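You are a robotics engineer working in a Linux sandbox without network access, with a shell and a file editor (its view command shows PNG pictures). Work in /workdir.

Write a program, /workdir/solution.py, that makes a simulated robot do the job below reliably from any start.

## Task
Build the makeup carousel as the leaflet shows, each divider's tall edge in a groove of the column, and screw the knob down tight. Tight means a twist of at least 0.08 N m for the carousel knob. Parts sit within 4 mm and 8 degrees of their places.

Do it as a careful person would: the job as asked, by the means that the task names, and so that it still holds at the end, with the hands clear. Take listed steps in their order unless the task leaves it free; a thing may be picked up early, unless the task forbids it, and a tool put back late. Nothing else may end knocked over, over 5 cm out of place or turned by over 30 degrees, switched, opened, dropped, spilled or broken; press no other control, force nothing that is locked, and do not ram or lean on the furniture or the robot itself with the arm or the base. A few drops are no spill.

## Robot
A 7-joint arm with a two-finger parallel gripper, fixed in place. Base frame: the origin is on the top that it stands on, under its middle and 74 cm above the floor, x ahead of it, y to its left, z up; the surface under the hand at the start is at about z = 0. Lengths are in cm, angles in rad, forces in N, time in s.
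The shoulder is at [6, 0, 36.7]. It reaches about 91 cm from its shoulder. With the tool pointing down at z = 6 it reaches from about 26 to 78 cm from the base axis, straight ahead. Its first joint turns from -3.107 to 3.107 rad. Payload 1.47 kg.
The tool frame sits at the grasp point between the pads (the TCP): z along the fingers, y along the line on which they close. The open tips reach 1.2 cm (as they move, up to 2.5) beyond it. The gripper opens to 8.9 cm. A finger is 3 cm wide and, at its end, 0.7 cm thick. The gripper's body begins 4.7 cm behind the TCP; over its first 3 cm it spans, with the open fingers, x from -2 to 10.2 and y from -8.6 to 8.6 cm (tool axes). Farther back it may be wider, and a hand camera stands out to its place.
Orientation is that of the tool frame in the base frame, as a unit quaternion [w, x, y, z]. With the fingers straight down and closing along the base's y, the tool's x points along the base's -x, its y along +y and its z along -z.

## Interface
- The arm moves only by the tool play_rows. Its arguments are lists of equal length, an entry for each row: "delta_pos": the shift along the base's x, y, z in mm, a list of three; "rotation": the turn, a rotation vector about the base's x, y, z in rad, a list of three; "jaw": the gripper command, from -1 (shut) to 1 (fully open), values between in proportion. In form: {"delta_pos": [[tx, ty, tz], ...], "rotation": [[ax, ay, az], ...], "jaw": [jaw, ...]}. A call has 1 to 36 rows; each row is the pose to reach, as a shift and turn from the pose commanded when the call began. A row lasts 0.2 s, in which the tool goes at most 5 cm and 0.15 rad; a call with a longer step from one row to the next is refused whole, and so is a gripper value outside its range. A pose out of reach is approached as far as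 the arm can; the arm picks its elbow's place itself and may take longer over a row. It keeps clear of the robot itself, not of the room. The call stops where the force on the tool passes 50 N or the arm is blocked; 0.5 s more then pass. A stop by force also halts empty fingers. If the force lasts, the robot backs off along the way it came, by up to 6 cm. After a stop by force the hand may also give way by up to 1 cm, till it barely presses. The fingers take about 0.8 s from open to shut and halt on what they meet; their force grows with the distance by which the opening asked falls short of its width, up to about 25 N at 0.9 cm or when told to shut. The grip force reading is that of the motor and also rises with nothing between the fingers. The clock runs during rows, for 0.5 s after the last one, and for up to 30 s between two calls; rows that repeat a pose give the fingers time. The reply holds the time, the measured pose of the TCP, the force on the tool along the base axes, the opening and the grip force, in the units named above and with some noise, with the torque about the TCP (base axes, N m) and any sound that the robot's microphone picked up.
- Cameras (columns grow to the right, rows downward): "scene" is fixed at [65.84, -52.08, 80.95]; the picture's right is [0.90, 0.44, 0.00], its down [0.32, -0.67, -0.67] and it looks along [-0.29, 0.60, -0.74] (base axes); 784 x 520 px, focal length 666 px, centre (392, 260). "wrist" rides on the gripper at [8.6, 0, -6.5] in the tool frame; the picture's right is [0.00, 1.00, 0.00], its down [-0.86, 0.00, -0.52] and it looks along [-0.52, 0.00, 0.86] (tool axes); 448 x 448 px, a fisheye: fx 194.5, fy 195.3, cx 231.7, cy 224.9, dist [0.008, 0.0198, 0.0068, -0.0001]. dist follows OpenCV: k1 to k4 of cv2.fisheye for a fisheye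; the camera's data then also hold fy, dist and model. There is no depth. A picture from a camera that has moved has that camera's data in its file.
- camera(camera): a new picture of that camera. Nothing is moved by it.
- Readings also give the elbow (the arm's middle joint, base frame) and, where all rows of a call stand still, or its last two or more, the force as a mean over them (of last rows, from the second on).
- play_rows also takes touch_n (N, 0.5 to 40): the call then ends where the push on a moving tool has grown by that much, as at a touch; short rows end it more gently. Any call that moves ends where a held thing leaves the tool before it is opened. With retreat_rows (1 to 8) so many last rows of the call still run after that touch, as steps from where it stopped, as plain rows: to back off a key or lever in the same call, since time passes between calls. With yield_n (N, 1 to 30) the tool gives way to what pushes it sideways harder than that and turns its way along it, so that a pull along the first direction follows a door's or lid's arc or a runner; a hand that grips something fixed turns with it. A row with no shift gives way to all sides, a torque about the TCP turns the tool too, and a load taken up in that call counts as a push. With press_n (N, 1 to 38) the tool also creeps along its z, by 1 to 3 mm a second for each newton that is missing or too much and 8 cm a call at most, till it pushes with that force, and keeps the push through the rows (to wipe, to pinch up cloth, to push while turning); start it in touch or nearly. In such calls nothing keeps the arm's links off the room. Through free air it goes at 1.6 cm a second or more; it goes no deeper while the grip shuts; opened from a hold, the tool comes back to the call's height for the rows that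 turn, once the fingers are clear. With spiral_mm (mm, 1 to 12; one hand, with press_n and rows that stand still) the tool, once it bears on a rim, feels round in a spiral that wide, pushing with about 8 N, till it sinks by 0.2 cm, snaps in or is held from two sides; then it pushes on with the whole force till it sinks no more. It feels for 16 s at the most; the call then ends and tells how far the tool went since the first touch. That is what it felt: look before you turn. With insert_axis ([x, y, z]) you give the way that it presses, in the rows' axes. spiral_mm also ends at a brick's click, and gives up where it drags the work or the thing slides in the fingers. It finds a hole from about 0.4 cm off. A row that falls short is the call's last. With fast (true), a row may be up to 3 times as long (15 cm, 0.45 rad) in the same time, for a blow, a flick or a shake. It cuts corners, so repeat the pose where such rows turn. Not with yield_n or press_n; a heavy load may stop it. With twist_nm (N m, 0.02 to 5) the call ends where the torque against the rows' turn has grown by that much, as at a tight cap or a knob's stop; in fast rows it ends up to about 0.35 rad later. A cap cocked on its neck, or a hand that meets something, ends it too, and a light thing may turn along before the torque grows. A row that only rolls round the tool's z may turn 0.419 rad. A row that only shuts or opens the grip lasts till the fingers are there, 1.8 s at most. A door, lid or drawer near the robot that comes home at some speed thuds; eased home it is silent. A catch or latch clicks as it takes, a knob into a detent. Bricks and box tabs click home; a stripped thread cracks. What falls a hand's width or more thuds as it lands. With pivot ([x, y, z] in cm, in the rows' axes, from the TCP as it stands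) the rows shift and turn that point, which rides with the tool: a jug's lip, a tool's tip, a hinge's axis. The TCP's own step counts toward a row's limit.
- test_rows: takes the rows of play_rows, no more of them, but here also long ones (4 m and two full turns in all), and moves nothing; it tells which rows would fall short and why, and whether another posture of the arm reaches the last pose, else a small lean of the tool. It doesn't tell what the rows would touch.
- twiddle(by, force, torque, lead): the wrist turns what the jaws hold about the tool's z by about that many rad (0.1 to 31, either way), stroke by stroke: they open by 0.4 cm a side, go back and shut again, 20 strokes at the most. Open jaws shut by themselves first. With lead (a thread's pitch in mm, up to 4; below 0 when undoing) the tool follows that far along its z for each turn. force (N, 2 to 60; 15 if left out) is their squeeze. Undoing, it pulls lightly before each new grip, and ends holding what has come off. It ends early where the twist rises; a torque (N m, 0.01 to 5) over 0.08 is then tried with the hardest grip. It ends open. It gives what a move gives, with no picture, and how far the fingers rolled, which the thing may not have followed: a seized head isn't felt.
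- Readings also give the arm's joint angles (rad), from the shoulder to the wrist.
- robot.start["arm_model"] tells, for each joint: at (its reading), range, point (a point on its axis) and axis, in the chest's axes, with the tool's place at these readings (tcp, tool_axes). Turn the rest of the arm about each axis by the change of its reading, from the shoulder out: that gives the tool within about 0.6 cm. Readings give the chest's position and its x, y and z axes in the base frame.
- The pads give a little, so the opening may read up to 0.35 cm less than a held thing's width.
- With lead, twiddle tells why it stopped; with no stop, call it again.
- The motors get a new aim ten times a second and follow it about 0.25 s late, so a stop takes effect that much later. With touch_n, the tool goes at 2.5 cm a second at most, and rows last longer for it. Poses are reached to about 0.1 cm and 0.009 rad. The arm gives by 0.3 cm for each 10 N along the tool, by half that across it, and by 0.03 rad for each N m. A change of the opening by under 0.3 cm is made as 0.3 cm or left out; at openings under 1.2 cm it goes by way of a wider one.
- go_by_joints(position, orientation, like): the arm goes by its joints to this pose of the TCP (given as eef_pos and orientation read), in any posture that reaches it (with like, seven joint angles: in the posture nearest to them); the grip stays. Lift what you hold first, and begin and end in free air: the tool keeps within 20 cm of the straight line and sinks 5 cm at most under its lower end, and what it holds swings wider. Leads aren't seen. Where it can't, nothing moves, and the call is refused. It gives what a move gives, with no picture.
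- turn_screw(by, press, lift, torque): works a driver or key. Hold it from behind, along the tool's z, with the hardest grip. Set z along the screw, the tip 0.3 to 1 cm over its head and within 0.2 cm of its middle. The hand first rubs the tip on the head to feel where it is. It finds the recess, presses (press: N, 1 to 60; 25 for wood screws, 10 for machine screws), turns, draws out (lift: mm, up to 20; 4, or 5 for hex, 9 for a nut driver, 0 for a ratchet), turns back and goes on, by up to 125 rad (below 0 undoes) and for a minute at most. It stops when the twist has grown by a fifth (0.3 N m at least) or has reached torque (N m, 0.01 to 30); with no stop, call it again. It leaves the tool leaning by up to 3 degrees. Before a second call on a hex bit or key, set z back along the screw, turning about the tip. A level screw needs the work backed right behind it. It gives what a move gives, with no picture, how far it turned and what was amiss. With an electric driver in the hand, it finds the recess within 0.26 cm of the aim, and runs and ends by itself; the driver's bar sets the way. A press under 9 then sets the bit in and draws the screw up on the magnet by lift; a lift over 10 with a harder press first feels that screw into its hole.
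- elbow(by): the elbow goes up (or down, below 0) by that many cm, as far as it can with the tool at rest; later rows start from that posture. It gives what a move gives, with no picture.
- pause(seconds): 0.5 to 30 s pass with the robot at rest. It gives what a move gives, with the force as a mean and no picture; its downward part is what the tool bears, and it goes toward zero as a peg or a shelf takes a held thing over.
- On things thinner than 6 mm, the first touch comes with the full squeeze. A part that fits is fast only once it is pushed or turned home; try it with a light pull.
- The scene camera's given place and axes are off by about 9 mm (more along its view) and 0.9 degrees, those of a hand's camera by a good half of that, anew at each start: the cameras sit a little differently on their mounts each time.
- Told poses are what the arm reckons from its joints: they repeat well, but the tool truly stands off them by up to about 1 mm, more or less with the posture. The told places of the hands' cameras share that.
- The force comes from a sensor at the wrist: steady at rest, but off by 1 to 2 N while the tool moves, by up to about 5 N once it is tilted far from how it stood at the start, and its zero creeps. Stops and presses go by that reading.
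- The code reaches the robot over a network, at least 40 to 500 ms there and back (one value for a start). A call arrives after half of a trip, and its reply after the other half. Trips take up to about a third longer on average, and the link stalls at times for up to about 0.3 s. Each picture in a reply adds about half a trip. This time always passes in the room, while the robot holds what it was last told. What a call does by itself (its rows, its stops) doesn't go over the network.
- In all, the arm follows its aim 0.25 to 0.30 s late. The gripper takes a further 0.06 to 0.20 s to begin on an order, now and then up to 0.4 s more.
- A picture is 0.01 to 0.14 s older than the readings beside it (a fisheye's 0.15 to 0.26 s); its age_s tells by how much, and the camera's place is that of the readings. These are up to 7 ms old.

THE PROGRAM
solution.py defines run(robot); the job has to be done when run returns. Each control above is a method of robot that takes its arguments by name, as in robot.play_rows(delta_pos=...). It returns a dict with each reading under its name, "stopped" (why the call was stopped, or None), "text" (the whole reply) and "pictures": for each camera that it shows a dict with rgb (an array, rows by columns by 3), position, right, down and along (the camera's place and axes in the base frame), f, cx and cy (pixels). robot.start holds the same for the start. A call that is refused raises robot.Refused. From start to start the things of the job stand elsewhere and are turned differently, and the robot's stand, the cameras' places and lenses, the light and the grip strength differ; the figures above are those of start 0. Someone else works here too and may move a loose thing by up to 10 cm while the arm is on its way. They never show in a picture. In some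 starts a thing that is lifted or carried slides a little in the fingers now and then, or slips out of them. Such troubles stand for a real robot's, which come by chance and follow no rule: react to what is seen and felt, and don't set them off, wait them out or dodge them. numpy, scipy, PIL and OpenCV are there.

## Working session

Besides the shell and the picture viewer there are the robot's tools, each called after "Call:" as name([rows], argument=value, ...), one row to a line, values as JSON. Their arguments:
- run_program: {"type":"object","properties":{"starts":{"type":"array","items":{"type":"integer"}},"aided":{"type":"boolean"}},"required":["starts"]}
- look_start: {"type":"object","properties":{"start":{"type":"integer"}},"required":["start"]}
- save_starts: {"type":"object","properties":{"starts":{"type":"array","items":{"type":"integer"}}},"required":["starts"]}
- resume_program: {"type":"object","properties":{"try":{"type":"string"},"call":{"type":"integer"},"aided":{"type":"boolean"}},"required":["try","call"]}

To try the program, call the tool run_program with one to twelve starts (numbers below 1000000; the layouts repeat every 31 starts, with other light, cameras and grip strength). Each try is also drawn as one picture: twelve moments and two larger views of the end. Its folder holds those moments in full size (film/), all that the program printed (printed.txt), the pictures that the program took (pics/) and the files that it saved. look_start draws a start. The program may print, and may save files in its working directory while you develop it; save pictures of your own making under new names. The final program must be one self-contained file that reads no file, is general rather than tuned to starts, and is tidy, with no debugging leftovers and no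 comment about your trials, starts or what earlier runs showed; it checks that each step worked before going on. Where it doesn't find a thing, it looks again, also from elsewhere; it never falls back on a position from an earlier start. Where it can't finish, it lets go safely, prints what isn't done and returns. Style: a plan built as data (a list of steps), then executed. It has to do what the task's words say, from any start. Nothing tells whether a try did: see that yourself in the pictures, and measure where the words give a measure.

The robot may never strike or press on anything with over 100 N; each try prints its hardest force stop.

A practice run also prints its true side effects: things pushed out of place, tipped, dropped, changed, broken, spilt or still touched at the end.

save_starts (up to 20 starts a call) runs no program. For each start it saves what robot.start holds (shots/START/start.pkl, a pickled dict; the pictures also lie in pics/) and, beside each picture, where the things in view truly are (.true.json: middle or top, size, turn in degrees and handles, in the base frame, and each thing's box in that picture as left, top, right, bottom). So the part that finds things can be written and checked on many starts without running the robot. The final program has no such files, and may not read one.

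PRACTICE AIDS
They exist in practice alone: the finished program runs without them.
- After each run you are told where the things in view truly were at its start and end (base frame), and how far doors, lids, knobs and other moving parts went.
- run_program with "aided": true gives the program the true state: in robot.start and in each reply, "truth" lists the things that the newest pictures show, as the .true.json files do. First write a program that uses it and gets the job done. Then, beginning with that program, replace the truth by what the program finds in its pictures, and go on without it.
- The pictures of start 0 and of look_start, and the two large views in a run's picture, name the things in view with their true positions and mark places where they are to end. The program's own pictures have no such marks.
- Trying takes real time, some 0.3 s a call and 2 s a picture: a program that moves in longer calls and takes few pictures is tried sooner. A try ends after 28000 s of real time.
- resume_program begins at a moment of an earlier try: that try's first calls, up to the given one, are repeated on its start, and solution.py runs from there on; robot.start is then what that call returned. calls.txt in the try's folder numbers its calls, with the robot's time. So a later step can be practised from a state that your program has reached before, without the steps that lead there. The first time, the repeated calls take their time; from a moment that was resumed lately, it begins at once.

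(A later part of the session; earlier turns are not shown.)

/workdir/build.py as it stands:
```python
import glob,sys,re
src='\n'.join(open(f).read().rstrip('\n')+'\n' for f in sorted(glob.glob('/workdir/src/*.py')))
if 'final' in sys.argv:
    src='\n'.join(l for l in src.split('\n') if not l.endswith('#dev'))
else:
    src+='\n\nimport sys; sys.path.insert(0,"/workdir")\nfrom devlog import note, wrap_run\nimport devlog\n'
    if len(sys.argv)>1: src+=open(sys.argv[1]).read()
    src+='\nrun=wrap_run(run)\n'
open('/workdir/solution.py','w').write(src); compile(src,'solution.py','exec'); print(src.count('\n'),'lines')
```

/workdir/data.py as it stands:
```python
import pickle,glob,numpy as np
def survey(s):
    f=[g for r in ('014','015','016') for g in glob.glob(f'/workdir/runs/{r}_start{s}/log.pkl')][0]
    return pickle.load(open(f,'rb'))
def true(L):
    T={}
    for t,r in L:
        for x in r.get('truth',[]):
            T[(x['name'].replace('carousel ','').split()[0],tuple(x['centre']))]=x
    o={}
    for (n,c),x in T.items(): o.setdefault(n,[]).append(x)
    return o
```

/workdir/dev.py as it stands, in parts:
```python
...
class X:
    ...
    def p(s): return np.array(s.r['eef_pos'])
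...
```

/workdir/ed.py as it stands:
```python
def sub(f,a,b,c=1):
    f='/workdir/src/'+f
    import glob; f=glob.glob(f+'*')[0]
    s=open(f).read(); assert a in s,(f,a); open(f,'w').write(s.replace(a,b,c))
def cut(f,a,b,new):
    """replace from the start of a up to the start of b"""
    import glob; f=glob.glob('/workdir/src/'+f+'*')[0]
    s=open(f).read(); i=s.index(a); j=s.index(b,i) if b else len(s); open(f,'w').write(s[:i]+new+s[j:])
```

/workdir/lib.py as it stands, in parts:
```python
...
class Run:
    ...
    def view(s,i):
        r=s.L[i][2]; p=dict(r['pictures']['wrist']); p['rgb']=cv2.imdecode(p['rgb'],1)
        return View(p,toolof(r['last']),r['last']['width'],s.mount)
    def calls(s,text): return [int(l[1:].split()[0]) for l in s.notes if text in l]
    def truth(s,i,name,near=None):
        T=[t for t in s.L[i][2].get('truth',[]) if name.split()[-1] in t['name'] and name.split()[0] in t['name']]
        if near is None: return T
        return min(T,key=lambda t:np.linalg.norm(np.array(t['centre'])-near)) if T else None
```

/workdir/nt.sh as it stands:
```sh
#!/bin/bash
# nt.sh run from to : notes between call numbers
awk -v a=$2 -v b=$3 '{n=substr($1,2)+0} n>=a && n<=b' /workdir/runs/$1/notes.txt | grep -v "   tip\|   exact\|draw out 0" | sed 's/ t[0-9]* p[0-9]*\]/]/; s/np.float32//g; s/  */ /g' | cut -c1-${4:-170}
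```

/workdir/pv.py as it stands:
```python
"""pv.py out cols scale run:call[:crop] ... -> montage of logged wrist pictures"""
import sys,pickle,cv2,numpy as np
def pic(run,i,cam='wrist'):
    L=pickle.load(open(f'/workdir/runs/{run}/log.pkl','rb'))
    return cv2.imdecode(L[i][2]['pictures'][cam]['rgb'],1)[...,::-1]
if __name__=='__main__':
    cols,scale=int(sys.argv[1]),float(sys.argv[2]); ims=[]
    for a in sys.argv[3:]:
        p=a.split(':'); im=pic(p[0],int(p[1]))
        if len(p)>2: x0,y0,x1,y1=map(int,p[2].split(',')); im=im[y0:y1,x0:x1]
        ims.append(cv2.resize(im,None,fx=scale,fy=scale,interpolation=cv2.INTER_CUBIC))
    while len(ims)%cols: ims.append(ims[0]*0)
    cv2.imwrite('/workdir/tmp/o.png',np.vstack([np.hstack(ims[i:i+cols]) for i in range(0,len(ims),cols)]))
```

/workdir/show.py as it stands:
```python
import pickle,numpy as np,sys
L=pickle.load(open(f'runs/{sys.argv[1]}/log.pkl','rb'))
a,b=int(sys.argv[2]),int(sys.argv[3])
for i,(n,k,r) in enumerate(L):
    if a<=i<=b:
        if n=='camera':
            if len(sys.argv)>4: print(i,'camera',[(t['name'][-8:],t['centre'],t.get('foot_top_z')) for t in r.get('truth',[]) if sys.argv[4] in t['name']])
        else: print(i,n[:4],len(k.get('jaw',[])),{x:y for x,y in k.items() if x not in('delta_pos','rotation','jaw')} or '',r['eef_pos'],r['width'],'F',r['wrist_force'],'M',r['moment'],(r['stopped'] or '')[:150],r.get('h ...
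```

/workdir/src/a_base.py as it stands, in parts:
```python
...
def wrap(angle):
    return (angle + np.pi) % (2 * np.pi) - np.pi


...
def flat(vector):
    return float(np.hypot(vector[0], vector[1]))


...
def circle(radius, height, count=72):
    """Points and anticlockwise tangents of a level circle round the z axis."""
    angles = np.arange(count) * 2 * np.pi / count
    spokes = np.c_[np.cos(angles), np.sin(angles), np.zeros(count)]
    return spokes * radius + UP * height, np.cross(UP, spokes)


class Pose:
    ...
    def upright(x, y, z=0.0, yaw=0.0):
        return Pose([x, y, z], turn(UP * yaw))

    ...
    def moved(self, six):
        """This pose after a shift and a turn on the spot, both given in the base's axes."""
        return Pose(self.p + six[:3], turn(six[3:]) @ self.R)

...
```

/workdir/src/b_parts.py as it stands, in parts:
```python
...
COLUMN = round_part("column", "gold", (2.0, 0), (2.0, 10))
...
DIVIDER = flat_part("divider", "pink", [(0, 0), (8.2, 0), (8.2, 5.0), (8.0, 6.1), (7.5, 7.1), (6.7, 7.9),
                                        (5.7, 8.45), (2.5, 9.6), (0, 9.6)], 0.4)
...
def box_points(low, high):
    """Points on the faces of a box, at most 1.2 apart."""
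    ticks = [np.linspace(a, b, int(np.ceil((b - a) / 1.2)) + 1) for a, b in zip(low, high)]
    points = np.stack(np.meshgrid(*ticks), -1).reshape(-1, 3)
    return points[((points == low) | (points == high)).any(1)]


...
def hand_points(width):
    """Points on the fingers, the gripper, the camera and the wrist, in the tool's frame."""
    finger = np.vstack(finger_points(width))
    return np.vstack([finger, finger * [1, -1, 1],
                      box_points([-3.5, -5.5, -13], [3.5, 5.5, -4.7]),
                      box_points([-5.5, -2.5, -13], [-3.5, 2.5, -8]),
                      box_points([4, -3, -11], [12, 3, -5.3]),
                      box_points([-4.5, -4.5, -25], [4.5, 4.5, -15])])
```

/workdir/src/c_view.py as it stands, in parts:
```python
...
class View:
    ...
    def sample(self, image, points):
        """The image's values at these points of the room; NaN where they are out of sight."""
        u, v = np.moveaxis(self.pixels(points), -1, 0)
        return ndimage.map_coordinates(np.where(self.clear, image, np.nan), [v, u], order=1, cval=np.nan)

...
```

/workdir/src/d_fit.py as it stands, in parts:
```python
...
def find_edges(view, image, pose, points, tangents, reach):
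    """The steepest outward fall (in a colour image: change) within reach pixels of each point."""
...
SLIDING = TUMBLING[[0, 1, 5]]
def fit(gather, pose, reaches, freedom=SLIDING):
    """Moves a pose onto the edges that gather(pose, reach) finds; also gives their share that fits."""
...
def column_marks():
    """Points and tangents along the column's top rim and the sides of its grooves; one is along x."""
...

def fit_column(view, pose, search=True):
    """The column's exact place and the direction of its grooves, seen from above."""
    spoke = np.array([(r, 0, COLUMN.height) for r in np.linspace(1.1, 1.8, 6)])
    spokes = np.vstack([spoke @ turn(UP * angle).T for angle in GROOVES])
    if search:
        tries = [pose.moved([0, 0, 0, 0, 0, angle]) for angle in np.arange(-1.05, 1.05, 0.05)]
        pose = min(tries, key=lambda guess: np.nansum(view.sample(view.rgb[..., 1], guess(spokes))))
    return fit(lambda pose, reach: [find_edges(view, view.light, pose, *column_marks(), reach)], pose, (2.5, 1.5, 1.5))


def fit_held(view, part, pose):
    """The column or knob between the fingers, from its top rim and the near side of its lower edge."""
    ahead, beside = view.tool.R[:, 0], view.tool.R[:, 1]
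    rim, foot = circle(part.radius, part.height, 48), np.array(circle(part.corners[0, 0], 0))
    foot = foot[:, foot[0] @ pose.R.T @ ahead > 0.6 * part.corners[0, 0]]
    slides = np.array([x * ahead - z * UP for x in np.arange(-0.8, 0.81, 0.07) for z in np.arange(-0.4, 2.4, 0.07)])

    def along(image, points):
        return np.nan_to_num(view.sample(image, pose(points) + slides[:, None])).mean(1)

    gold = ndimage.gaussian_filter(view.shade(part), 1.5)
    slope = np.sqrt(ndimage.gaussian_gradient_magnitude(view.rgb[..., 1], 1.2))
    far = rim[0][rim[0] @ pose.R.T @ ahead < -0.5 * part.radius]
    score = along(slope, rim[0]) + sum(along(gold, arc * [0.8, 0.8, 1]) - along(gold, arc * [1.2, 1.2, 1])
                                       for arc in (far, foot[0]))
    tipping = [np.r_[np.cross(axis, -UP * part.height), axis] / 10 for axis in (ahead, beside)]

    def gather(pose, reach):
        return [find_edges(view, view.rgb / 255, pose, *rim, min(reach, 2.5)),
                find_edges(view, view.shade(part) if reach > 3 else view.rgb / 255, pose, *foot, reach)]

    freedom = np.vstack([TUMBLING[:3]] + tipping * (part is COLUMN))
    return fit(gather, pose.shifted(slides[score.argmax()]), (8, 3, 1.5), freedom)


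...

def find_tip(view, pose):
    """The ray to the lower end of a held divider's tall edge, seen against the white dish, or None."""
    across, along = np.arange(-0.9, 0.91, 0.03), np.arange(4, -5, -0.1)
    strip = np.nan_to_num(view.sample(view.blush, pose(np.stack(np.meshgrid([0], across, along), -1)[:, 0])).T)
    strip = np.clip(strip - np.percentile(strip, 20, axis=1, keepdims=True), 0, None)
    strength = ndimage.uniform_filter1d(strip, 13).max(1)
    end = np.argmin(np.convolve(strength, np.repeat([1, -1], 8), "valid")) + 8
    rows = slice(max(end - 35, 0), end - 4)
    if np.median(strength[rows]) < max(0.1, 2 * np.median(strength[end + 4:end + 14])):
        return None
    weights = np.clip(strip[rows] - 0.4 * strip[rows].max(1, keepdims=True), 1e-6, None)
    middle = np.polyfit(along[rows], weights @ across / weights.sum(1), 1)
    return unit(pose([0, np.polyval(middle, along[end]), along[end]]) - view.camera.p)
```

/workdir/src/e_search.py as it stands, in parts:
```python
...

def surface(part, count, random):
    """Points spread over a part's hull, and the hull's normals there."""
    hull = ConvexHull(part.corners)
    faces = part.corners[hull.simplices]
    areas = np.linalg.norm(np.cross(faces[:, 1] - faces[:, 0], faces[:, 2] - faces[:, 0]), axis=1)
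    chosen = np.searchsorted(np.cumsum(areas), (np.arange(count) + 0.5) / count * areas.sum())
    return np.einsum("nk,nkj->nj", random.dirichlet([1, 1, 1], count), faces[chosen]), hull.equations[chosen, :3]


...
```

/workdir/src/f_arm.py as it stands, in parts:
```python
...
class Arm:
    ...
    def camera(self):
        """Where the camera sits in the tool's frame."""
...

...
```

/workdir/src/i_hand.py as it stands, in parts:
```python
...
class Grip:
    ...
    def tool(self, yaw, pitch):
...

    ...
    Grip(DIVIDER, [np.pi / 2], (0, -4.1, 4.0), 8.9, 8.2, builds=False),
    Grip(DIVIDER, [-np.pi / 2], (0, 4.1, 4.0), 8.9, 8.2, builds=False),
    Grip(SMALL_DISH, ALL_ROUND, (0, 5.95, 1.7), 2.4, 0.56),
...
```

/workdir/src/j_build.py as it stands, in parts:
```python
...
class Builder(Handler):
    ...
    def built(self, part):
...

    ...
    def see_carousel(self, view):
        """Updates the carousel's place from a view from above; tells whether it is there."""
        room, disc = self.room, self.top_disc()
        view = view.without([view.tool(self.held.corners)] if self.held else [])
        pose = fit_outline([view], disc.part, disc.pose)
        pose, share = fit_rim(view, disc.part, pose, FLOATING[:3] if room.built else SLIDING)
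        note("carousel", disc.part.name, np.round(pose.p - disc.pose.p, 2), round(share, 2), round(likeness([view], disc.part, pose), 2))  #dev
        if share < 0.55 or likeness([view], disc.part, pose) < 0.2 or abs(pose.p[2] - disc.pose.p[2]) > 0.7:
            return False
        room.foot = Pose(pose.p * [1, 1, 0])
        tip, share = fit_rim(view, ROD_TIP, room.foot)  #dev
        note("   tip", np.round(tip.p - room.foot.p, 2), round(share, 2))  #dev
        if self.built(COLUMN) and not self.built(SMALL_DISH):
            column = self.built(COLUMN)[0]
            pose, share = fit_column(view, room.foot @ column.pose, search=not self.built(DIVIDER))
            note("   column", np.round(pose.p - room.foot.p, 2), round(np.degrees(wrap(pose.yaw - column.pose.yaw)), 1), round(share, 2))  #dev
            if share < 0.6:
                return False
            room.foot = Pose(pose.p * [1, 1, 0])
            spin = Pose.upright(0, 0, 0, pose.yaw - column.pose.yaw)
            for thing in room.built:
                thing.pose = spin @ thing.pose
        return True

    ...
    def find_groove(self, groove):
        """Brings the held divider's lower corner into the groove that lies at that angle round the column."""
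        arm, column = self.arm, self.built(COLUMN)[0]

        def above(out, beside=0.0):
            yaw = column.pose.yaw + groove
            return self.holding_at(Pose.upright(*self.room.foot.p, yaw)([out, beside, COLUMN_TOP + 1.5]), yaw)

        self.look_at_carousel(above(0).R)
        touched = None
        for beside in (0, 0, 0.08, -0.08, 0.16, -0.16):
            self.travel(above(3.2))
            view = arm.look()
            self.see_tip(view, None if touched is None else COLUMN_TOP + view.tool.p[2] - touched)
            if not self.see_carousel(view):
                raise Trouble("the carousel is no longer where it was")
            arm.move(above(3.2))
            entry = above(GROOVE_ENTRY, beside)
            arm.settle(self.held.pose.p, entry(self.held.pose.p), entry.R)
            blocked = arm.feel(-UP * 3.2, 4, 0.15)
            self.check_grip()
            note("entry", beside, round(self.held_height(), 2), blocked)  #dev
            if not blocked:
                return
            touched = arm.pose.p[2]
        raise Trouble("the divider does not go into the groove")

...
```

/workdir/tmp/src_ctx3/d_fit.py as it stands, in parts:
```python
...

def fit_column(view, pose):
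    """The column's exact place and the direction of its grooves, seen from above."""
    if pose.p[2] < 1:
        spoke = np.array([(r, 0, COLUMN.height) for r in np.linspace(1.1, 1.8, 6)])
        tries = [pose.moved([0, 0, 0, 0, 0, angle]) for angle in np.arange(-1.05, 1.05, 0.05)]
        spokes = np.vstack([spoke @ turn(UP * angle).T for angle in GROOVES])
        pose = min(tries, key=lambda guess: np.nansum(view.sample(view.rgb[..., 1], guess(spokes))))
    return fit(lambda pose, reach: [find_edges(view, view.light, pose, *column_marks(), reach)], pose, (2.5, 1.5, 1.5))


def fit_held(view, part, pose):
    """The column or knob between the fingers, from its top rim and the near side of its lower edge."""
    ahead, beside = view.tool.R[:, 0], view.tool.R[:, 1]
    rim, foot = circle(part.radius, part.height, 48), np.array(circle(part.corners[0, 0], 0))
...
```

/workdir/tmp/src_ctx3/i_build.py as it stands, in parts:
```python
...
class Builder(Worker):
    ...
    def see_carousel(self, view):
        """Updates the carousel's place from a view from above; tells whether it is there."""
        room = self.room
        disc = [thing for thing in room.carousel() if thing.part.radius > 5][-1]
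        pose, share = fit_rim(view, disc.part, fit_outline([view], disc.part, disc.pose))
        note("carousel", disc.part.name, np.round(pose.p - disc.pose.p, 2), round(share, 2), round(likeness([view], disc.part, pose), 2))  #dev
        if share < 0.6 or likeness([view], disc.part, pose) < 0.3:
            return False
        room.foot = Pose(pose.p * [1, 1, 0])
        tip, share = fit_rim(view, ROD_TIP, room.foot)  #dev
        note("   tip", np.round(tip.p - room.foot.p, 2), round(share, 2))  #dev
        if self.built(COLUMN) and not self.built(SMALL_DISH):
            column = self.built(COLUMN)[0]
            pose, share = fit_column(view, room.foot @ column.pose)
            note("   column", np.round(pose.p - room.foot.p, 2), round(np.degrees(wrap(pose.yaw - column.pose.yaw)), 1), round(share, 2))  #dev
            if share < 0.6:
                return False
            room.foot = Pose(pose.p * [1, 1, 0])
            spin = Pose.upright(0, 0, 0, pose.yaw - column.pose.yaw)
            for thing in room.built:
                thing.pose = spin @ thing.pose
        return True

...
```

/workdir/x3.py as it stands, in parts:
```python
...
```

```bash
cd /workdir && python show.py 024_start8 267 273 divider; python show.py 024_start30 162 196; python pv.py 3 1.3 024_start8:267 024_start8:271 024_start30:158 024_start30:162 024_start30:173 024_start30:162:170,130,320,280 2>&1 | tail -1
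```

```text
267 camera [(' divider', [42.4, 4.2, 7.0], [2.2, 11.8]), (' divider', [49.0, -1.4, 7.0], [2.2, 11.8]), (' divider', [78.7, 16.2, 5.4], [0.6, 10.2])]
268 play 6  [78.65, 16.27, 17.33] 8.88 F [-0.6, 0.2, 0.7] M [-0.05, -0.11, 0.0]  
269 play 6 {'touch_n': 5} [78.61, 16.33, 14.78] 8.88 F [-0.8, 0.1, 0.6] M [-0.03, -0.12, 0.01]  
270 play 1  [78.62, 16.31, 14.78] 8.88 F [-0.7, 0.1, 0.4] M [-0.04, -0.11, 0.01]  
271 camera [(' divider', [42.4, 4.2, 7.0], [2.2, 11.8]), (' divider', [49.0, -1.4, 7.0], [2.2, 11.8]), (' divider', [78.7, 16.2, 5.4], [0.6, 10.2])]
272 play 25 {'touch_n': 4} [78.75, 16.39, 5.81] 8.88 F [-0.8, 0.3, 1.8] M [-0.01, -0.1, 0.01] stopped in row 25: the force on the tool changed by as much as was asked; the commanded pose now lies on the row's line, as far along as the tool got 
273 play 1  [78.65, 16.35, 5.81] 8.88 F [-0.4, -0.3, 0.7] M [0.03, -0.06, 0.03]  
163 play 1  [32.51, 3.07, 21.33] 0.4 F [0.4, -0.2, -0.2] M [0.02, 0.05, 0.0]  
164 play 3  [33.94, 4.49, 21.3] 0.4 F [0.4, -0.2, -0.1] M [0.03, 0.05, 0.0]  
165 play 2  [34.05, 4.45, 21.39] 0.4 F [-0.1, 0.3, -0.3] M [-0.05, -0.03, 0.0]  
166 play 2  [34.08, 4.46, 21.33] 0.4 F [0.4, 0.2, -0.3] M [-0.03, 0.05, 0.01]  
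167 play 2  [34.13, 4.54, 21.33] 0.4 F [0.1, -0.1, -0.2] M [0.01, 0.01, 0.0]  
168 play 2  [34.2, 4.55, 21.32] 0.4 F [-0.2, 0.0, -0.2] M [0.0, -0.04, 0.01]  
169 play 22 {'touch_n': 4} [34.25, 4.55, 20.21] 0.4 F [0.1, 0.1, 0.4] M [0.02, 0.03, 0.0] stopped in row 11: the force on the tool changed by as much as was asked; the commanded pose now lies on the row's line, as far along as the tool got 
170 play 6  [32.52, 3.06, 24.92] 0.4 F [0.1, 0.1, -0.5] M [0.0, 0.02, 0.0]  
171 play 7 {'touch_n': 5} [32.51, 3.0, 21.7] 0.4 F [0.1, 0.1, -0.1] M [-0.01, 0.01, 0.01]  
172 play 1  [32.51, 3.01, 21.72] 0.4 F [0.0, 0.0, -0.3] M [0.01, -0.01, 0.0]  
174 play 1  [32.51, 3.13, 21.7] 0.4 F [0.4, 0.2, -0.5] M [-0.03, 0.05, 0.0]  
175 play 3  [33.94, 4.5, 21.65] 0.4 F [0.2, 0.2, 0.1] M [-0.02, 0.01, 0.01]  
176 play 2  [33.98, 4.5, 21.73] 0.4 F [0.3, 0.0, -0.3] M [-0.01, 0.03, 0.0]  
177 play 2  [34.02, 4.56, 21.72] 0.4 F [0.2, 0.0, -0.1] M [0.0, 0.03, 0.0]  
178 play 2  [34.05, 4.51, 21.68] 0.4 F [0.0, -0.1, -0.3] M [0.02, -0.01, 0.0]  
179 play 2  [34.07, 4.6, 21.69] 0.4 F [0.1, -0.1, -0.1] M [0.01, 0.01, 0.01]  
180 play 2  [34.14, 4.6, 21.64] 0.4 F [0.0, 0.2, -0.4] M [-0.03, -0.01, 0.0]  
181 play 22 {'touch_n': 4} [34.18, 4.59, 20.65] 0.4 F [0.0, 0.0, 0.5] M [0.04, -0.01, 0.0] stopped in row 10: the force on the tool changed by as much as was asked; the commanded pose now lies on the row's line, as far along as the tool got 
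182 play 6  [32.44, 3.1, 24.86] 0.4 F [0.5, -0.1, -0.1] M [0.02, 0.06, 0.01]  
183 play 7 {'touch_n': 5} [32.48, 3.12, 21.71] 0.4 F [0.5, -0.1, -0.5] M [0.01, 0.06, 0.0]  
184 play 1  [32.48, 3.13, 21.73] 0.4 F [0.6, -0.1, -0.5] M [0.02, 0.08, 0.0]  
186 play 1  [32.49, 2.98, 22.14] 0.4 F [0.3, 0.0, -0.7] M [0.01, 0.05, 0.0]  
187 play 3  [33.99, 4.34, 22.17] 0.4 F [0.2, -0.1, -0.3] M [0.01, 0.03, 0.0]  
188 play 2  [34.09, 4.42, 22.18] 0.4 F [0.4, 0.0, -0.7] M [0.0, 0.05, 0.0]  
189 play 2  [34.11, 4.44, 22.13] 0.4 F [0.2, 0.3, -0.8] M [-0.04, 0.02, 0.0]  
190 play 2  [34.14, 4.41, 22.19] 0.4 F [0.1, 0.0, -0.3] M [0.01, 0.02, 0.01]  
191 play 2  [34.16, 4.52, 22.17] 0.4 F [0.4, -0.2, -0.5] M [0.03, 0.06, 0.0]  
192 play 2  [34.24, 4.39, 22.09] 0.4 F [0.3, 0.1, -0.4] M [-0.02, 0.04, 0.01]  
193 play 2  [34.22, 4.52, 22.17] 0.4 F [-0.1, 0.4, 0.0] M [-0.06, -0.02, 0.0]  
194 play 2  [34.21, 4.51, 22.12] 0.4 F [0.5, 0.0, -0.2] M [0.0, 0.07, 0.0]  
195 play 2  [34.21, 4.42, 22.21] 0.4 F [0.4, 0.0, -0.2] M [0.0, 0.05, 0.0]  
196 play 22 {'touch_n': 4} [34.3, 4.42, 20.67] 0.4 F [0.1, 0.3, 0.7] M [-0.03, 0.05, 0.0] stopped in row 13: the force on the tool changed by as much as was asked; the commanded pose now lies on the row's line, as far along as the tool got 
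ValueError: all the input array dimensions except for the concatenation axis must match exactly, but along dimension 0, the array at index 0 has size 582 and the array at index 2 has size 195
```

```bash
cd /workdir && python pv.py 3 2.6 024_start30:158:150,100,320,270 024_start30:162:150,100,320,270 024_start30:173:150,100,320,270; grep -h "grasp divider" runs/022_start21/notes.txt | cut -c1-150; python - <<'EOF'
from lib import *
R=Run('024_start30')
for i in (104,143,158,162,173,185,200,215): print(i,[(t['name'][:7],t['centre'],t['yaw'],t['tilt']) for t in R.L[i][2].get('truth',[]) if 'column' in t['name'] or 'foot' in t['name']])
print([l for l in R.notes if 'fine' in l or 'rough' in l])
EOF
```

```text
[137 t307 p30] grasp divider 0.46 (-3.6, 0, 7.0) 0.0 True False twist 1.31
[177 t389 p35] grasp divider -0.61 (-3.6, 0, 7.0) 0.16 True False twist 1.34
[216 t470 p40] grasp divider -4.16 (0, -4.1, 4.0) 0.47 False False twist -0.21
[233 t521 p42] grasp divider 2.87 (-3.6, 0, 7.0) 0.0 True False twist 0.37
104 [('carouse', [37.7, 8.0, 7.1], 160.0, 0), ('grooved', [29.1, 6.4, 21.9], -118.0, 1)]
143 [('carouse', [37.7, 8.0, 7.1], 160.0, 0), ('grooved', [37.7, 8.0, 7.2], -118.0, 0)]
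158 [('carouse', [37.7, 8.0, 7.1], 160.0, 0), ('grooved', [37.7, 8.0, 7.2], -118.0, 0)]
162 [('carouse', [37.7, 8.0, 7.1], 160.0, 0), ('grooved', [37.7, 8.0, 7.2], -118.0, 0)]
173 [('carouse', [37.7, 8.0, 7.1], 160.0, 0), ('grooved', [37.7, 8.0, 7.2], -118.0, 0)]
185 [('carouse', [37.7, 8.0, 7.1], 160.0, 0), ('grooved', [37.7, 8.0, 7.2], -118.0, 0)]
200 [('carouse', [37.7, 8.0, 7.1], 160.0, 0), ('grooved', [37.7, 8.0, 7.2], -118.0, 0)]
215 [('carouse', [37.7, 8.0, 7.1], 160.0, 0), ('grooved', [37.7, 8.0, 7.2], -118.0, 0)]
['[18 t34 p5] rough [-0.027  0.08  -0.178 -0.003  0.016 -0.001] 0.9301075268817204', '[29 t58 p8] fine [-0.039  0.026 -0.17  -0.002  0.013  0.003] 0.8800813008130082 [37.7   7.94  0.  ]']
```

View /workdir/tmp/o.png

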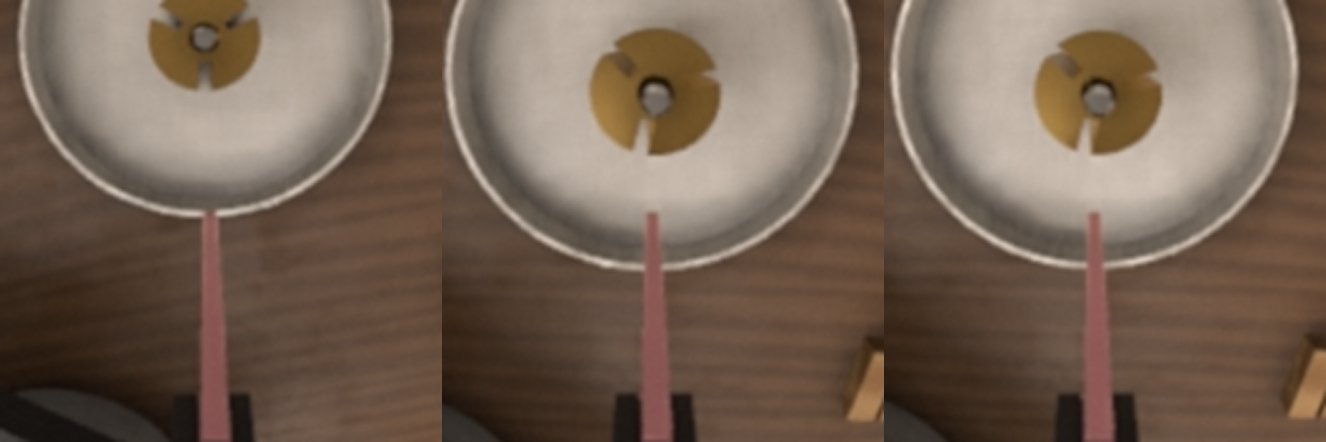

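```bash
cd /workdir && cat ed.py && python - <<'EOF'
from ed import *
cut('d_fit','def fit_column(view, pose, search=True):','def fit_held','''def fit_column(view, pose):
    """The column's exact place and the direction of its grooves, seen from above."""
    pose = fit(lambda pose, reach: [find_edges(view, view.light, pose, *circle(COLUMN.radius, COLUMN.height), reach)],
               pose, (2.5,), SLIDING[:2])[0]
    rings = pose([circle(radius, COLUMN.height, 180)[0] for radius in np.linspace(1.1, 1.8, 6)])
    colours = np.stack([view.sample(view.rgb[..., channel], rings) for channel in range(3)], -1)
    contrast = np.nan_to_num(np.linalg.norm(colours - np.nanmedian(colours, axis=1, keepdims=True), axis=2))
    profile = ndimage.uniform_filter1d(np.sqrt(contrast).reshape(-1, 60).mean(0), 9, mode="wrap")
    pose = pose.moved([0, 0, 0, 0, 0, wrap(profile.argmax() * np.pi / 30) / 3])
    return fit(lambda pose, reach: [find_edges(view, view.light, pose, *column_marks(), reach)], pose, (2, 1.5, 1.5))


''')
sub('j_build',"fit_column(view, room.foot @ column.pose, search=not self.built(DIVIDER))","fit_column(view, room.foot @ column.pose)")
EOF
grep -n "def fit_held" src/d_fit.py; cat > t1.py <<'EOF'
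from lib import *
import glob,os
rng=np.random.default_rng(0); E=[]
for d in sorted(glob.glob('runs/02[1-4]_*')):
    try: R=Run(os.path.basename(d))
    except Exception as e: continue
    for i,(n,k,r) in enumerate(R.L):
        if n!='camera': continue
        T=R.truth(i,'grooved column')
        if not T or T[0]['tilt']>0 or T[0]['centre'][2]>7.4: continue
        t=T[0]; p=r['pictures']['wrist']['position']
        if flat(np.array(p)-t['centre'])>6 or p[2]>36 : continue
        if any(s['centre'][2]>12 for s in R.truth(i,'small dish')+R.truth(i,'carousel knob')): continue
        v=R.view(i)
        P=Pose.upright(*(t['centre'][:2]+rng.normal(0,.06,2)),t['foot_top_z'][0],rng.uniform(-3,3))
        Q,sh=fit_column(v,P)
        e=np.degrees(wrap(3*(Q.yaw-np.radians(t['yaw']+30)))/3); nd=sum(abs(x['centre'][2]-7)<.2 for x in R.truth(i,'carousel divider'))
        E.append((e,sh,nd))
        if abs(e)>3 or sh<.7: print(R.name,i,round(e,1),round(sh,2),np.round(Q.p[:2]-t['centre'][:2],2),nd,np.round(p,1))
E=np.array(E); print(len(E),np.percentile(abs(E[:,0]),[50,90,99]),np.percentile(E[:,1],[1,10,50]))
EOF
python t1.py
```

```text
def sub(f,a,b,c=1):
    f='/workdir/src/'+f
    import glob; f=glob.glob(f+'*')[0]
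    s=open(f).read(); assert a in s,(f,a); open(f,'w').write(s.replace(a,b,c))
def cut(f,a,b,new):
    """replace from the start of a up to the start of b"""
    import glob; f=glob.glob('/workdir/src/'+f+'*')[0]
    s=open(f).read(); i=s.index(a); j=s.index(b,i) if b else len(s); open(f,'w').write(s[:i]+new+s[j:])
130:def fit_held(view, part, pose):
021_start11 71 57.6 0.94 [ 0.01 -0.04] 0 [32.6 44.6 24.9]
021_start11 115 59.3 0.85 [ 0.04 -0.07] 0 [45.9 29.6 31.8]
021_start11 119 57.6 0.92 [0.04 0.  ] 0 [46.4 31.2 28.6]
021_start11 154 58.6 0.98 [-0.06 -0.08] 1 [45.3 29.4 31.8]
021_start11 158 58.2 0.94 [-0.03 -0.1 ] 1 [46.2 28.  28.6]
021_start11 196 58.0 0.95 [ 0.01 -0.02] 2 [45.2 30.  31.7]
021_start11 200 58.2 0.91 [-0. -0.] 2 [43.6 29.9 28.6]
021_start2 73 58.4 0.99 [-0.01 -0.02] 0 [32.4 36.6 24.9]
021_start2 120 59.5 0.86 [-0.02  0.03] 0 [42.7 12.7 31.8]
021_start2 124 58.1 0.94 [0.04 0.04] 0 [44.4 12.8 28.5]
021_start2 163 58.0 0.86 [ 0.01 -0.04] 1 [42.5 12.8 31.7]
021_start2 167 58.4 0.88 [ 0. -0.] 1 [41.7 14.2 28.6]
021_start2 207 59.1 0.95 [ 0.01 -0.1 ] 2 [42.6 12.5 31.7]
021_start2 211 59.4 0.98 [-0.02 -0.1 ] 2 [41.7 11.  28.5]
021_start3 74 59.1 0.99 [ 0.08 -0.03] 0 [ 37.8 -25.   24.9]
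021_start3 122 58.4 0.85 [0.05 0.01] 0 [ 50.9 -14.3  31.6]
021_start3 126 58.7 0.93 [ 0.08 -0.03] 0 [ 52.1 -15.4  28.4]
021_start3 165 59.4 0.9 [0.06 0.08] 1 [ 50.4 -14.2  31.7]
021_start3 169 59.8 0.96 [0.07 0.14] 1 [ 50.8 -12.6  28.5]
021_start3 205 59.3 0.96 [ 0.02 -0.04] 2 [ 50.7 -14.7  31.8]
021_start3 209 59.3 0.94 [ 0.01 -0.03] 2 [ 49.1 -15.2  28.6]
022_start0 107 58.5 0.96 [ 0.02 -0.02] 0 [40.8 26.6 25. ]
022_start0 156 59.6 0.89 [-0.01 -0.05] 0 [46.1 10.9 31.8]
022_start0 160 58.1 0.94 [ 0.   -0.04] 0 [46.8 11.5 28.5]
022_start0 191 58.8 0.92 [-0.02 -0.02] 1 [44.7 11.7 31.7]
022_start0 195 58.6 0.94 [-0.01 -0.03] 1 [43.9 12.1 28.5]
022_start0 227 59.0 0.95 [-0.   -0.02] 2 [44.8 10.  31.8]
022_start0 231 58.5 0.99 [-0.01 -0.03] 2 [44.8  9.1 28.6]
022_start21 100 58.6 0.99 [0.05 0.04] 0 [43.2 11.3 24.9]
022_start21 151 59.1 0.88 [ 0.06 -0.05] 0 [ 52.3 -10.8  31.7]
022_start21 155 58.4 0.93 [ 0.09 -0.05] 0 [ 53.9 -11.4  28.6]
022_start21 191 58.5 0.87 [-0.03 -0.01] 1 [ 52.5 -10.6  33. ]
022_start21 195 58.1 0.97 [-0.04  0.  ] 1 [ 52.2 -10.   29.8]
022_start22 71 58.3 0.99 [ 0.06 -0.08] 0 [51.  17.2 24.9]
022_start22 115 59.7 0.85 [ 0.01 -0.09] 0 [56.3 -4.9 31.7]
022_start22 119 58.0 0.92 [ 0.04 -0.11] 0 [57.8 -5.2 28.5]
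022_start22 154 58.6 0.88 [-0.07 -0.06] 1 [56.2 -4.3 31.7]
022_start22 158 58.2 0.95 [-0.1  -0.07] 1 [55.7 -2.8 28.6]
022_start22 193 59.3 0.97 [ 0.   -0.14] 2 [55.6 -4.7 31.7]
022_start22 197 58.9 0.95 [ 0.   -0.18] 2 [54.6 -5.8 28.5]
022_start28 76 58.1 0.99 [-0.03 -0.02] 0 [42.5 60.9 25. ]
022_start28 147 58.8 0.87 [-0.08 -0.01] 0 [27.7 53.  31.8]
022_start28 151 59.3 0.93 [-0.05  0.07] 0 [28.6 54.7 28.6]
022_start28 183 59.3 0.92 [0.05 0.01] 1 [27.6 53.6 31.7]
022_start28 187 59.0 0.94 [0.02 0.02] 1 [25.8 53.5 28.6]
022_start28 220 59.3 0.96 [0.03 0.09] 2 [27.4 53.2 31.6]
022_start28 224 58.5 0.93 [0.06 0.04] 2 [28.2 51.4 28.4]
022_start30 79 58.7 0.99 [-0.03 -0.02] 0 [34.1 39.3 32.1]
022_start30 138 58.4 0.99 [ 0.04 -0.01] 0 [25.  26.9 24.9]
022_start30 192 57.6 0.82 [0.07 0.05] 0 [37.6  7.8 31.8]
022_start30 196 58.3 0.93 [0.08 0.04] 0 [39.4  7.9 28.7]
022_start30 236 59.1 0.91 [-0.06 -0.07] 1 [37.7  7.9 31.7]
022_start30 240 59.0 0.91 [-0.08 -0.03] 1 [36.9  9.4 28.5]
022_start30 309 58.8 0.98 [0.03 0.01] 2 [37.7  8.1 31.7]
022_start30 313 58.3 0.95 [ 0.02 -0.05] 2 [36.8  6.5 28.5]
022_start4 76 59.1 1.0 [ 0.1  -0.01] 0 [45.3 25.6 32.8]
022_start4 128 59.8 0.88 [ 0.01 -0.03] 0 [52.4 -2.  31.7]
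022_start4 132 59.1 0.96 [ 0.01 -0.06] 0 [53.5 -2.  28.5]
022_start4 173 59.6 0.89 [ 0.05 -0.07] 1 [52.1 -3.4 31.7]
022_start4 177 59.3 0.87 [ 0.02 -0.11] 1 [51.4 -4.3 28.5]
022_start4 209 59.2 0.97 [ 0.02 -0.13] 2 [51.1 -2.3 31.8]
022_start4 213 58.6 0.94 [ 0.03 -0.11] 2 [50.5 -1.2 28.6]
022_start6 76 58.8 0.99 [0.03 0.04] 0 [39.3 25.3 25. ]
022_start6 125 58.7 0.87 [-0.02 -0.04] 0 [42.9  0.4 31.7]
022_start6 129 58.6 0.88 [ 0.   -0.04] 0 [45.   0.2 28.5]
022_start6 162 58.9 0.92 [-0.03 -0.03] 1 [43.6  0.7 31.7]
022_start6 166 57.9 0.96 [-0.06  0.04] 1 [42.8  2.5 28.5]
022_start6 206 58.3 0.93 [-0.02 -0.05] 2 [43.1  1.1 31.7]
022_start6 210 57.9 0.97 [-0.03 -0.1 ] 2 [41.9 -0.6 28.5]
022_start8 101 58.5 0.99 [-0.03 -0.03] 0 [29.1 34.  24.9]
022_start8 174 58.5 0.94 [0.05 0.08] 0 [27.7 24.7 24.9]
022_start8 286 58.4 0.97 [-0.02  0.06] 0 [27.5 24.7 25. ]
022_start8 360 58.3 0.99 [0.03 0.04] 0 [36.9 13.2 24.9]
022_start8 437 58.3 0.97 [-0.01 -0.01] 0 [34.4 16.7 25. ]
022_start8 514 58.2 0.92 [-0.03  0.01] 0 [25.8 22.8 25. ]
022_start9 81 58.6 0.99 [ 0.   -0.04] 0 [50.2  2.2 25. ]
022_start9 125 58.8 0.89 [-0.    0.03] 0 [ 43.  -14.2  31.7]
022_start9 129 31.2 0.93 [0.06 0.03] 0 [ 44.8 -14.2  28.5]
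022_start9 169 59.0 0.97 [0.04 0.03] 1 [ 43.  -14.2  31.8]
022_start9 173 58.8 0.94 [0.01 0.01] 1 [ 42.2 -15.8  28.6]
022_start9 206 59.3 0.9 [0.05 0.01] 2 [ 43.1 -14.2  31.7]
022_start9 210 58.5 0.86 [0.04 0.05] 2 [ 42.2 -12.6  28.5]
024_start21 70 59.8 0.97 [0.06 0.02] 0 [43.1 11.5 24.9]
024_start21 114 59.8 0.98 [0.02 0.  ] 0 [ 52.5 -17.4  30.3]
024_start21 118 59.5 0.92 [ 0.03 -0.03] 0 [ 54.  -18.4  27.1]
024_start21 150 59.1 0.89 [-0.07 -0.08] 1 [ 52.7 -17.4  33. ]
024_start21 154 59.2 0.89 [-0.04 -0.09] 1 [ 52.6 -16.9  29.8]
024_start21 158 58.5 0.88 [-0.06 -0.08] 1 [ 52.6 -17.4  33. ]
024_start21 162 58.9 0.91 [-0.05 -0.07] 1 [ 52.6 -16.8  29.8]
024_start21 177 59.4 0.93 [-0.07 -0.06] 1 [ 52.8 -16.8  33.3]
024_start21 185 59.5 0.92 [-0.05 -0.07] 1 [ 52.9 -16.9  33.2]
024_start21 224 59.1 0.98 [-0.1  -0.08] 1 [ 50.3 -14.6  28.5]
024_start21 281 59.2 0.9 [-0.08 -0.08] 1 [ 52.6 -17.3  32.9]
024_start21 285 59.4 0.89 [-0.06 -0.04] 1 [ 52.6 -16.9  29.8]
024_start29 96 -60.0 1.0 [0.02 0.02] 0 [27.5 32.2 24.9]
024_start29 141 -59.7 0.88 [-0.04  0.  ] 0 [43.2 33.2 30.4]
024_start29 145 -60.0 0.94 [-0.03  0.02] 0 [45.4 33.7 27.2]
024_start29 176 -59.2 0.93 [-0.    0.01] 1 [43.7 32.6 31.8]
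024_start29 180 -59.5 0.91 [0.02 0.06] 1 [42.2 34.  28.6]
024_start3 92 -60.0 1.0 [ 0.07 -0.02] 0 [ 37.7 -25.   24.9]
024_start3 132 -59.7 0.92 [0.05 0.09] 0 [ 50.8 -14.3  30.6]
024_start3 136 -59.9 0.92 [0.03 0.08] 0 [ 52.  -15.3  27.4]
024_start3 170 59.5 0.9 [-0.02  0.06] 1 [ 50.5 -14.3  31.7]
024_start3 174 59.5 0.94 [-0.03  0.08] 1 [ 50.9 -12.6  28.5]
024_start3 209 59.7 0.96 [-0.    0.05] 2 [ 50.7 -14.7  31.7]
024_start3 213 59.8 0.88 [0.01 0.05] 2 [ 49.2 -15.2  28.5]
024_start30 91 59.3 1.0 [-0.04 -0.03] 0 [34.  39.6 33.9]
024_start30 158 59.4 0.89 [0.05 0.02] 0 [37.6  7.8 30.9]
024_start30 162 59.1 0.94 [0.04 0.03] 0 [38.6  9.2 27.7]
024_start30 173 59.2 0.95 [0.03 0.03] 0 [38.6  9.3 28.1]
024_start30 185 59.3 0.93 [0.02 0.02] 0 [38.6  9.2 28.1]
024_start30 200 59.2 0.91 [0.06 0.02] 0 [38.6  9.3 28.5]
024_start30 215 59.1 0.91 [0.05 0.05] 0 [38.6  9.3 28.5]
024_start30 230 59.1 0.94 [0.04 0.05] 0 [38.6  9.2 28.5]
024_start30 245 59.3 0.99 [0.05 0.01] 0 [37.4  8.  31.7]
024_start30 249 59.3 0.94 [0.04 0.02] 0 [38.6  9.2 28.5]
024_start30 260 59.1 0.91 [0.06 0.03] 0 [38.6  9.3 28.5]
024_start30 274 59.4 0.92 [0.06 0.01] 0 [38.6  9.2 28.5]
024_start30 285 59.3 0.93 [0.03 0.02] 0 [38.6  9.3 28.5]
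024_start30 300 59.1 0.94 [0.06 0.01] 0 [38.5  9.3 28.5]
024_start30 315 59.0 0.91 [0.04 0.02] 0 [38.6  9.2 28.5]
024_start30 325 59.6 0.9 [0.03 0.03] 0 [37.5  8.  31.6]
024_start30 329 59.3 0.94 [0.02 0.  ] 0 [38.6  9.3 28.5]
024_start30 344 59.1 0.91 [0.05 0.04] 0 [38.6  9.3 28.5]
024_start30 359 59.3 0.91 [0.05 0.02] 0 [38.6  9.4 28.5]
024_start30 374 59.5 0.94 [0.05 0.05] 0 [38.7  9.4 28.5]
024_start30 388 59.1 0.91 [0.07 0.02] 0 [38.6  9.3 28.5]
024_start30 403 59.0 0.93 [0.05 0.03] 0 [38.6  9.3 28.5]
024_start30 436 59.3 0.91 [0.03 0.01] 0 [37.7  7.9 31.6]
024_start30 440 59.1 0.94 [0.04 0.03] 0 [39.1  9.5 28.4]
024_start30 450 59.3 0.92 [0.06 0.03] 0 [39.1  9.6 28.9]
024_start30 462 59.4 0.93 [0.06 0.06] 0 [39.1  9.6 28.8]
024_start30 474 59.5 0.92 [0.04 0.02] 0 [39.1  9.6 28.8]
024_start30 483 59.5 0.92 [0.04 0.03] 0 [39.2  9.5 28.8]
024_start30 498 59.6 0.94 [0.07 0.04] 0 [39.1  9.6 28.8]
024_start30 506 59.2 0.91 [0.04 0.02] 0 [37.7  8.  32. ]
024_start30 510 59.5 0.94 [0.04 0.04] 0 [39.   9.6 28.7]
024_start30 525 59.6 0.89 [0.05 0.02] 0 [39.   9.5 29.5]
024_start30 533 59.5 0.94 [0.02 0.04] 0 [39.   9.5 29.2]
024_start30 548 59.6 0.92 [0.04 0.04] 0 [39.   9.6 29.2]
024_start30 556 59.3 0.93 [0.05 0.02] 0 [39.   9.5 29.2]
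024_start30 564 59.6 0.91 [0.04 0.01] 0 [39.   9.5 29.2]
024_start30 572 59.1 0.94 [ 0.05 -0.  ] 0 [37.7  8.  32.4]
024_start30 576 59.8 0.94 [0.07 0.02] 0 [39.   9.4 29.2]
024_start30 591 59.4 0.93 [0.05 0.05] 0 [39.   9.5 29.8]
024_start30 600 59.4 0.95 [0.07 0.03] 0 [39.   9.4 29.5]
024_start30 615 59.5 0.92 [0.05 0.03] 0 [38.9  9.4 29.6]
024_start30 626 59.7 0.94 [0.06 0.02] 0 [38.9  9.4 29.5]
024_start30 633 59.6 0.93 [0.05 0.03] 0 [39.   9.4 29.6]
024_start8 72 59.1 1.0 [-0.01 -0.03] 0 [29.1 34.2 24.9]
024_start9 114 58.6 0.99 [ 0.01 -0.02] 0 [50.4  2.2 25. ]
024_start9 161 59.0 0.9 [-0.01  0.02] 0 [ 43.6 -11.1  30.5]
024_start9 165 58.8 0.96 [0.01 0.05] 0 [ 45.2 -11.4  27.3]
024_start9 199 59.1 0.92 [0.   0.04] 1 [ 43.8 -10.9  31.8]
024_start9 203 59.1 0.89 [0.02 0.08] 1 [43.2 -9.3 28.6]
024_start9 231 58.5 1.0 [-0.01  0.02] 2 [ 43.7 -10.9  31.7]
024_start9 235 58.6 0.95 [-0.06  0.04] 2 [ 42.5 -12.1  28.6]
157 [59.10792461 59.62715816 59.98535174] [0.85       0.88392437 0.93406593]
```

```bash
cd /workdir && python pv.py 3 2.6 022_start9:129:150,90,320,260 024_start21:154:150,90,320,260 024_start21:162:150,90,320,260;  ./nt.sh 024_start21 146 200 150 | grep -v "carousel\|column"
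```

```text
[146] gripped 0.4 [ 0. 0.01 -0. ]
[154] TRUE-EST divider [ 0.64 -0.07 2.23] tilt 1
[154] TROUBLE the divider's corner is not to be seen
[155] STEP put the second divider in a groove
[162] tip [ 0. -0.16 -3.4 ]
[162] TRUE-EST divider [ 1.17 0.08 -1.12] tilt 1
[173] entry 0 12.77 True
[177] TRUE-EST divider [ 1.19 0.05 -1.09] tilt 2
[177] TROUBLE the divider's corner is not to be seen
[178] STEP put the second divider in a groove
[185] TRUE-EST divider [ 1.16 0.1 -1.1 ] tilt 2
[185] TROUBLE the divider's corner is not to be seen
[186] STEP put the second divider in a groove
[186] spot [ 34.1 -10.5 11.8] 12.9 0.16
[188] straighten 3.2
[192] put down [ 34.4 -14.18 -0.67] [ 0.001 -0.003 1. ]
[194] grasp divider 2.43 (-3.6, 0, 7.0) 0.0 True False twist -1.19
[198] examine divider [-0.11 -0.44 0. ] 0.9
```

View /workdir/tmp/o.png

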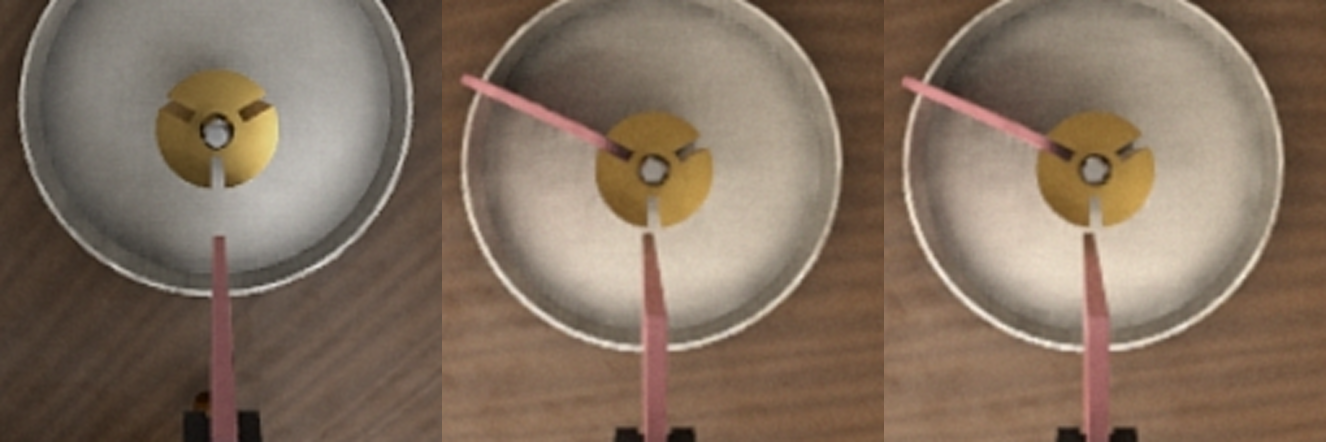

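```bash
cd /workdir && python - <<'EOF'
from ed import *
sub('d_fit','''    colours = np.stack([view.sample(view.rgb[..., channel], rings) for channel in range(3)], -1)
    contrast = np.nan_to_num(np.linalg.norm(colours - np.nanmedian(colours, axis=1, keepdims=True), axis=2))
''','''    colours = np.nan_to_num([view.sample(view.rgb[..., channel], rings) for channel in range(3)])
    contrast = np.linalg.norm(colours - ndimage.median_filter(colours, (1, 1, 33), mode="wrap"), axis=0)
''')
sub('d_fit','''    strip = np.clip(strip - np.percentile(strip, 20, axis=1, keepdims=True), 0, None)
''','''    strip = np.clip(strip - np.percentile(strip, 20, axis=1, keepdims=True).clip(-0.03), 0, None)
''')
sub('d_fit','np.arange(4, -5, -0.1)','np.arange(4, -6.5, -0.1)')
sub('d_fit','[::-1])\n\n\n\ndef find_tip','[::-1])\n\n\ndef find_tip')
sub('e_search','None\n\n\n\ndef surface','None\n\n\ndef surface')
sub('i_hand','(0, -4.1, 4.0)','(0, -4.1, 5.3)'); sub('i_hand','(0, 4.1, 4.0)','(0, 4.1, 5.3)')
sub('b_parts','''    """Points on the faces of a box, at most 1.2 apart."""
    ticks = [np.linspace(a, b, int(np.ceil((b - a) / 1.2)) + 1) for a, b in zip(low, high)]''','''    """Points on the faces of a box, at most 1.2 apart, and on its middle lines."""
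    ticks = [np.linspace(a, b, 2 * int(np.ceil((b - a) / 2.4)) + 1) for a, b in zip(low, high)]''')
sub('b_parts','[3.5, 5.5, -4.7]','[3.5, 5.5, -4.4]')
EOF
sed -i "s/t\['yaw'\]+30/t['yaw']+89/" t1.py; python t1.py | tail; cat > t2.py <<'EOF'
from lib import *
import glob,os,lib
E=[]
for d in sorted(glob.glob('runs/02[1-4]_*')):
    try: R=Run(os.path.basename(d))
    except Exception as e: continue
    for i in R.calls('TRUE-EST divider'):
        v=R.view(i); T=R.truth(i,'carousel divider',v.tool.p)
        yaw=v.tool.yaw+np.pi
        for slide in (0,):
            P=Pose.upright(*T['centre'],yaw)@Pose([-4.1,0,-4.8])
            nom=Pose.upright(*v.tool([0,0,1.4]),yaw)@Pose([-3.6,0,-7.0])
            ray=find_tip(v,nom)
            if ray is None: print(R.name,i,'NONE',np.round(P.p-nom.p,1)); continue
            c=v.camera.p+ray*(P.p[2]-v.camera.p[2])/ray[2]; e=(c-P.p)@P.R; E.append(e)
            if abs(e[0])>.25 or abs(e[1])>.2: print(R.name,i,np.round(e,2),np.round(P.p-nom.p,1),T['tilt'])
E=np.array(E); print(len(E),np.median(E,0),E.std(0))
EOF
python t2.py | tail -30
```

```text
157 [0.40899697 0.94484729 1.47569005] [0.85       0.88392437 0.93421053]
022_start22 197 [-0.11 -0.2   0.  ] [-0.1  0.1 -0.1] 0
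024_start21 154 [ 0.36 -0.12  0.  ] [ 0.1  1.  -2.1] 1
024_start21 162 [ 0.73 -0.08  0.  ] [ 0.1  1.  -2.1] 1
024_start21 177 NONE [ 0.   1.  -2.1]
024_start21 185 NONE [ 0.1  1.  -2.1]
73 [ 0.00456412 -0.02586076  0.        ] [1.12526475e-01 5.24692107e-02 6.23245673e-16]
```

```bash
cd /workdir && sed -i 's/above(3.2)/above(4.0)/g' src/j_build.py && python build.py x3.py && OMP_NUM_THREADS=1 timeout 550 python t.py | grep "P\|NONE"; cat > sm.sh <<'EOF'
#!/bin/bash
# sm.sh RUNPREFIX : troubles and odd events of all starts of a run
for d in /workdir/runs/$1_*; do echo "== $(basename $d) $(tail -1 $d/notes.txt | cut -c1-60)"; grep "TROUBLE\|CRASH\|REFUSED\|RESTING\|shift foot\|put down\|load" $d/notes.txt | sed 's/ t[0-9]* p[0-9]*\]/]/; s/  */ /g; s/array//g' | cut -c1-${2:-170} | head -${3:-12}; done
EOF
chmod +x sm.sh
```

```text
1739 lines
3 space 2.3 knob d 13.3 fix 4.6 | 2.9 2.9 -0.2 -0.2 2.7 2.9 NONE 10s
8 space 8.4 knob d 19.4 fix 34.3 | 2.9 2.9 -0.2 -0.2 -1.7P(0.16) 2.9 2.9 2s
21 space 8.6 knob d 25.2 fix 9.6 | 2.9 2.8 -0.2 -0.3(0.16) -2.4P(0.31) 2.8 2.9 2s
29 space 4.4 knob d 21.6 fix 5.7 | 2.9 2.9 -0.2 -0.2 -1.7P(0.16) 2.9 0.7 3s
```

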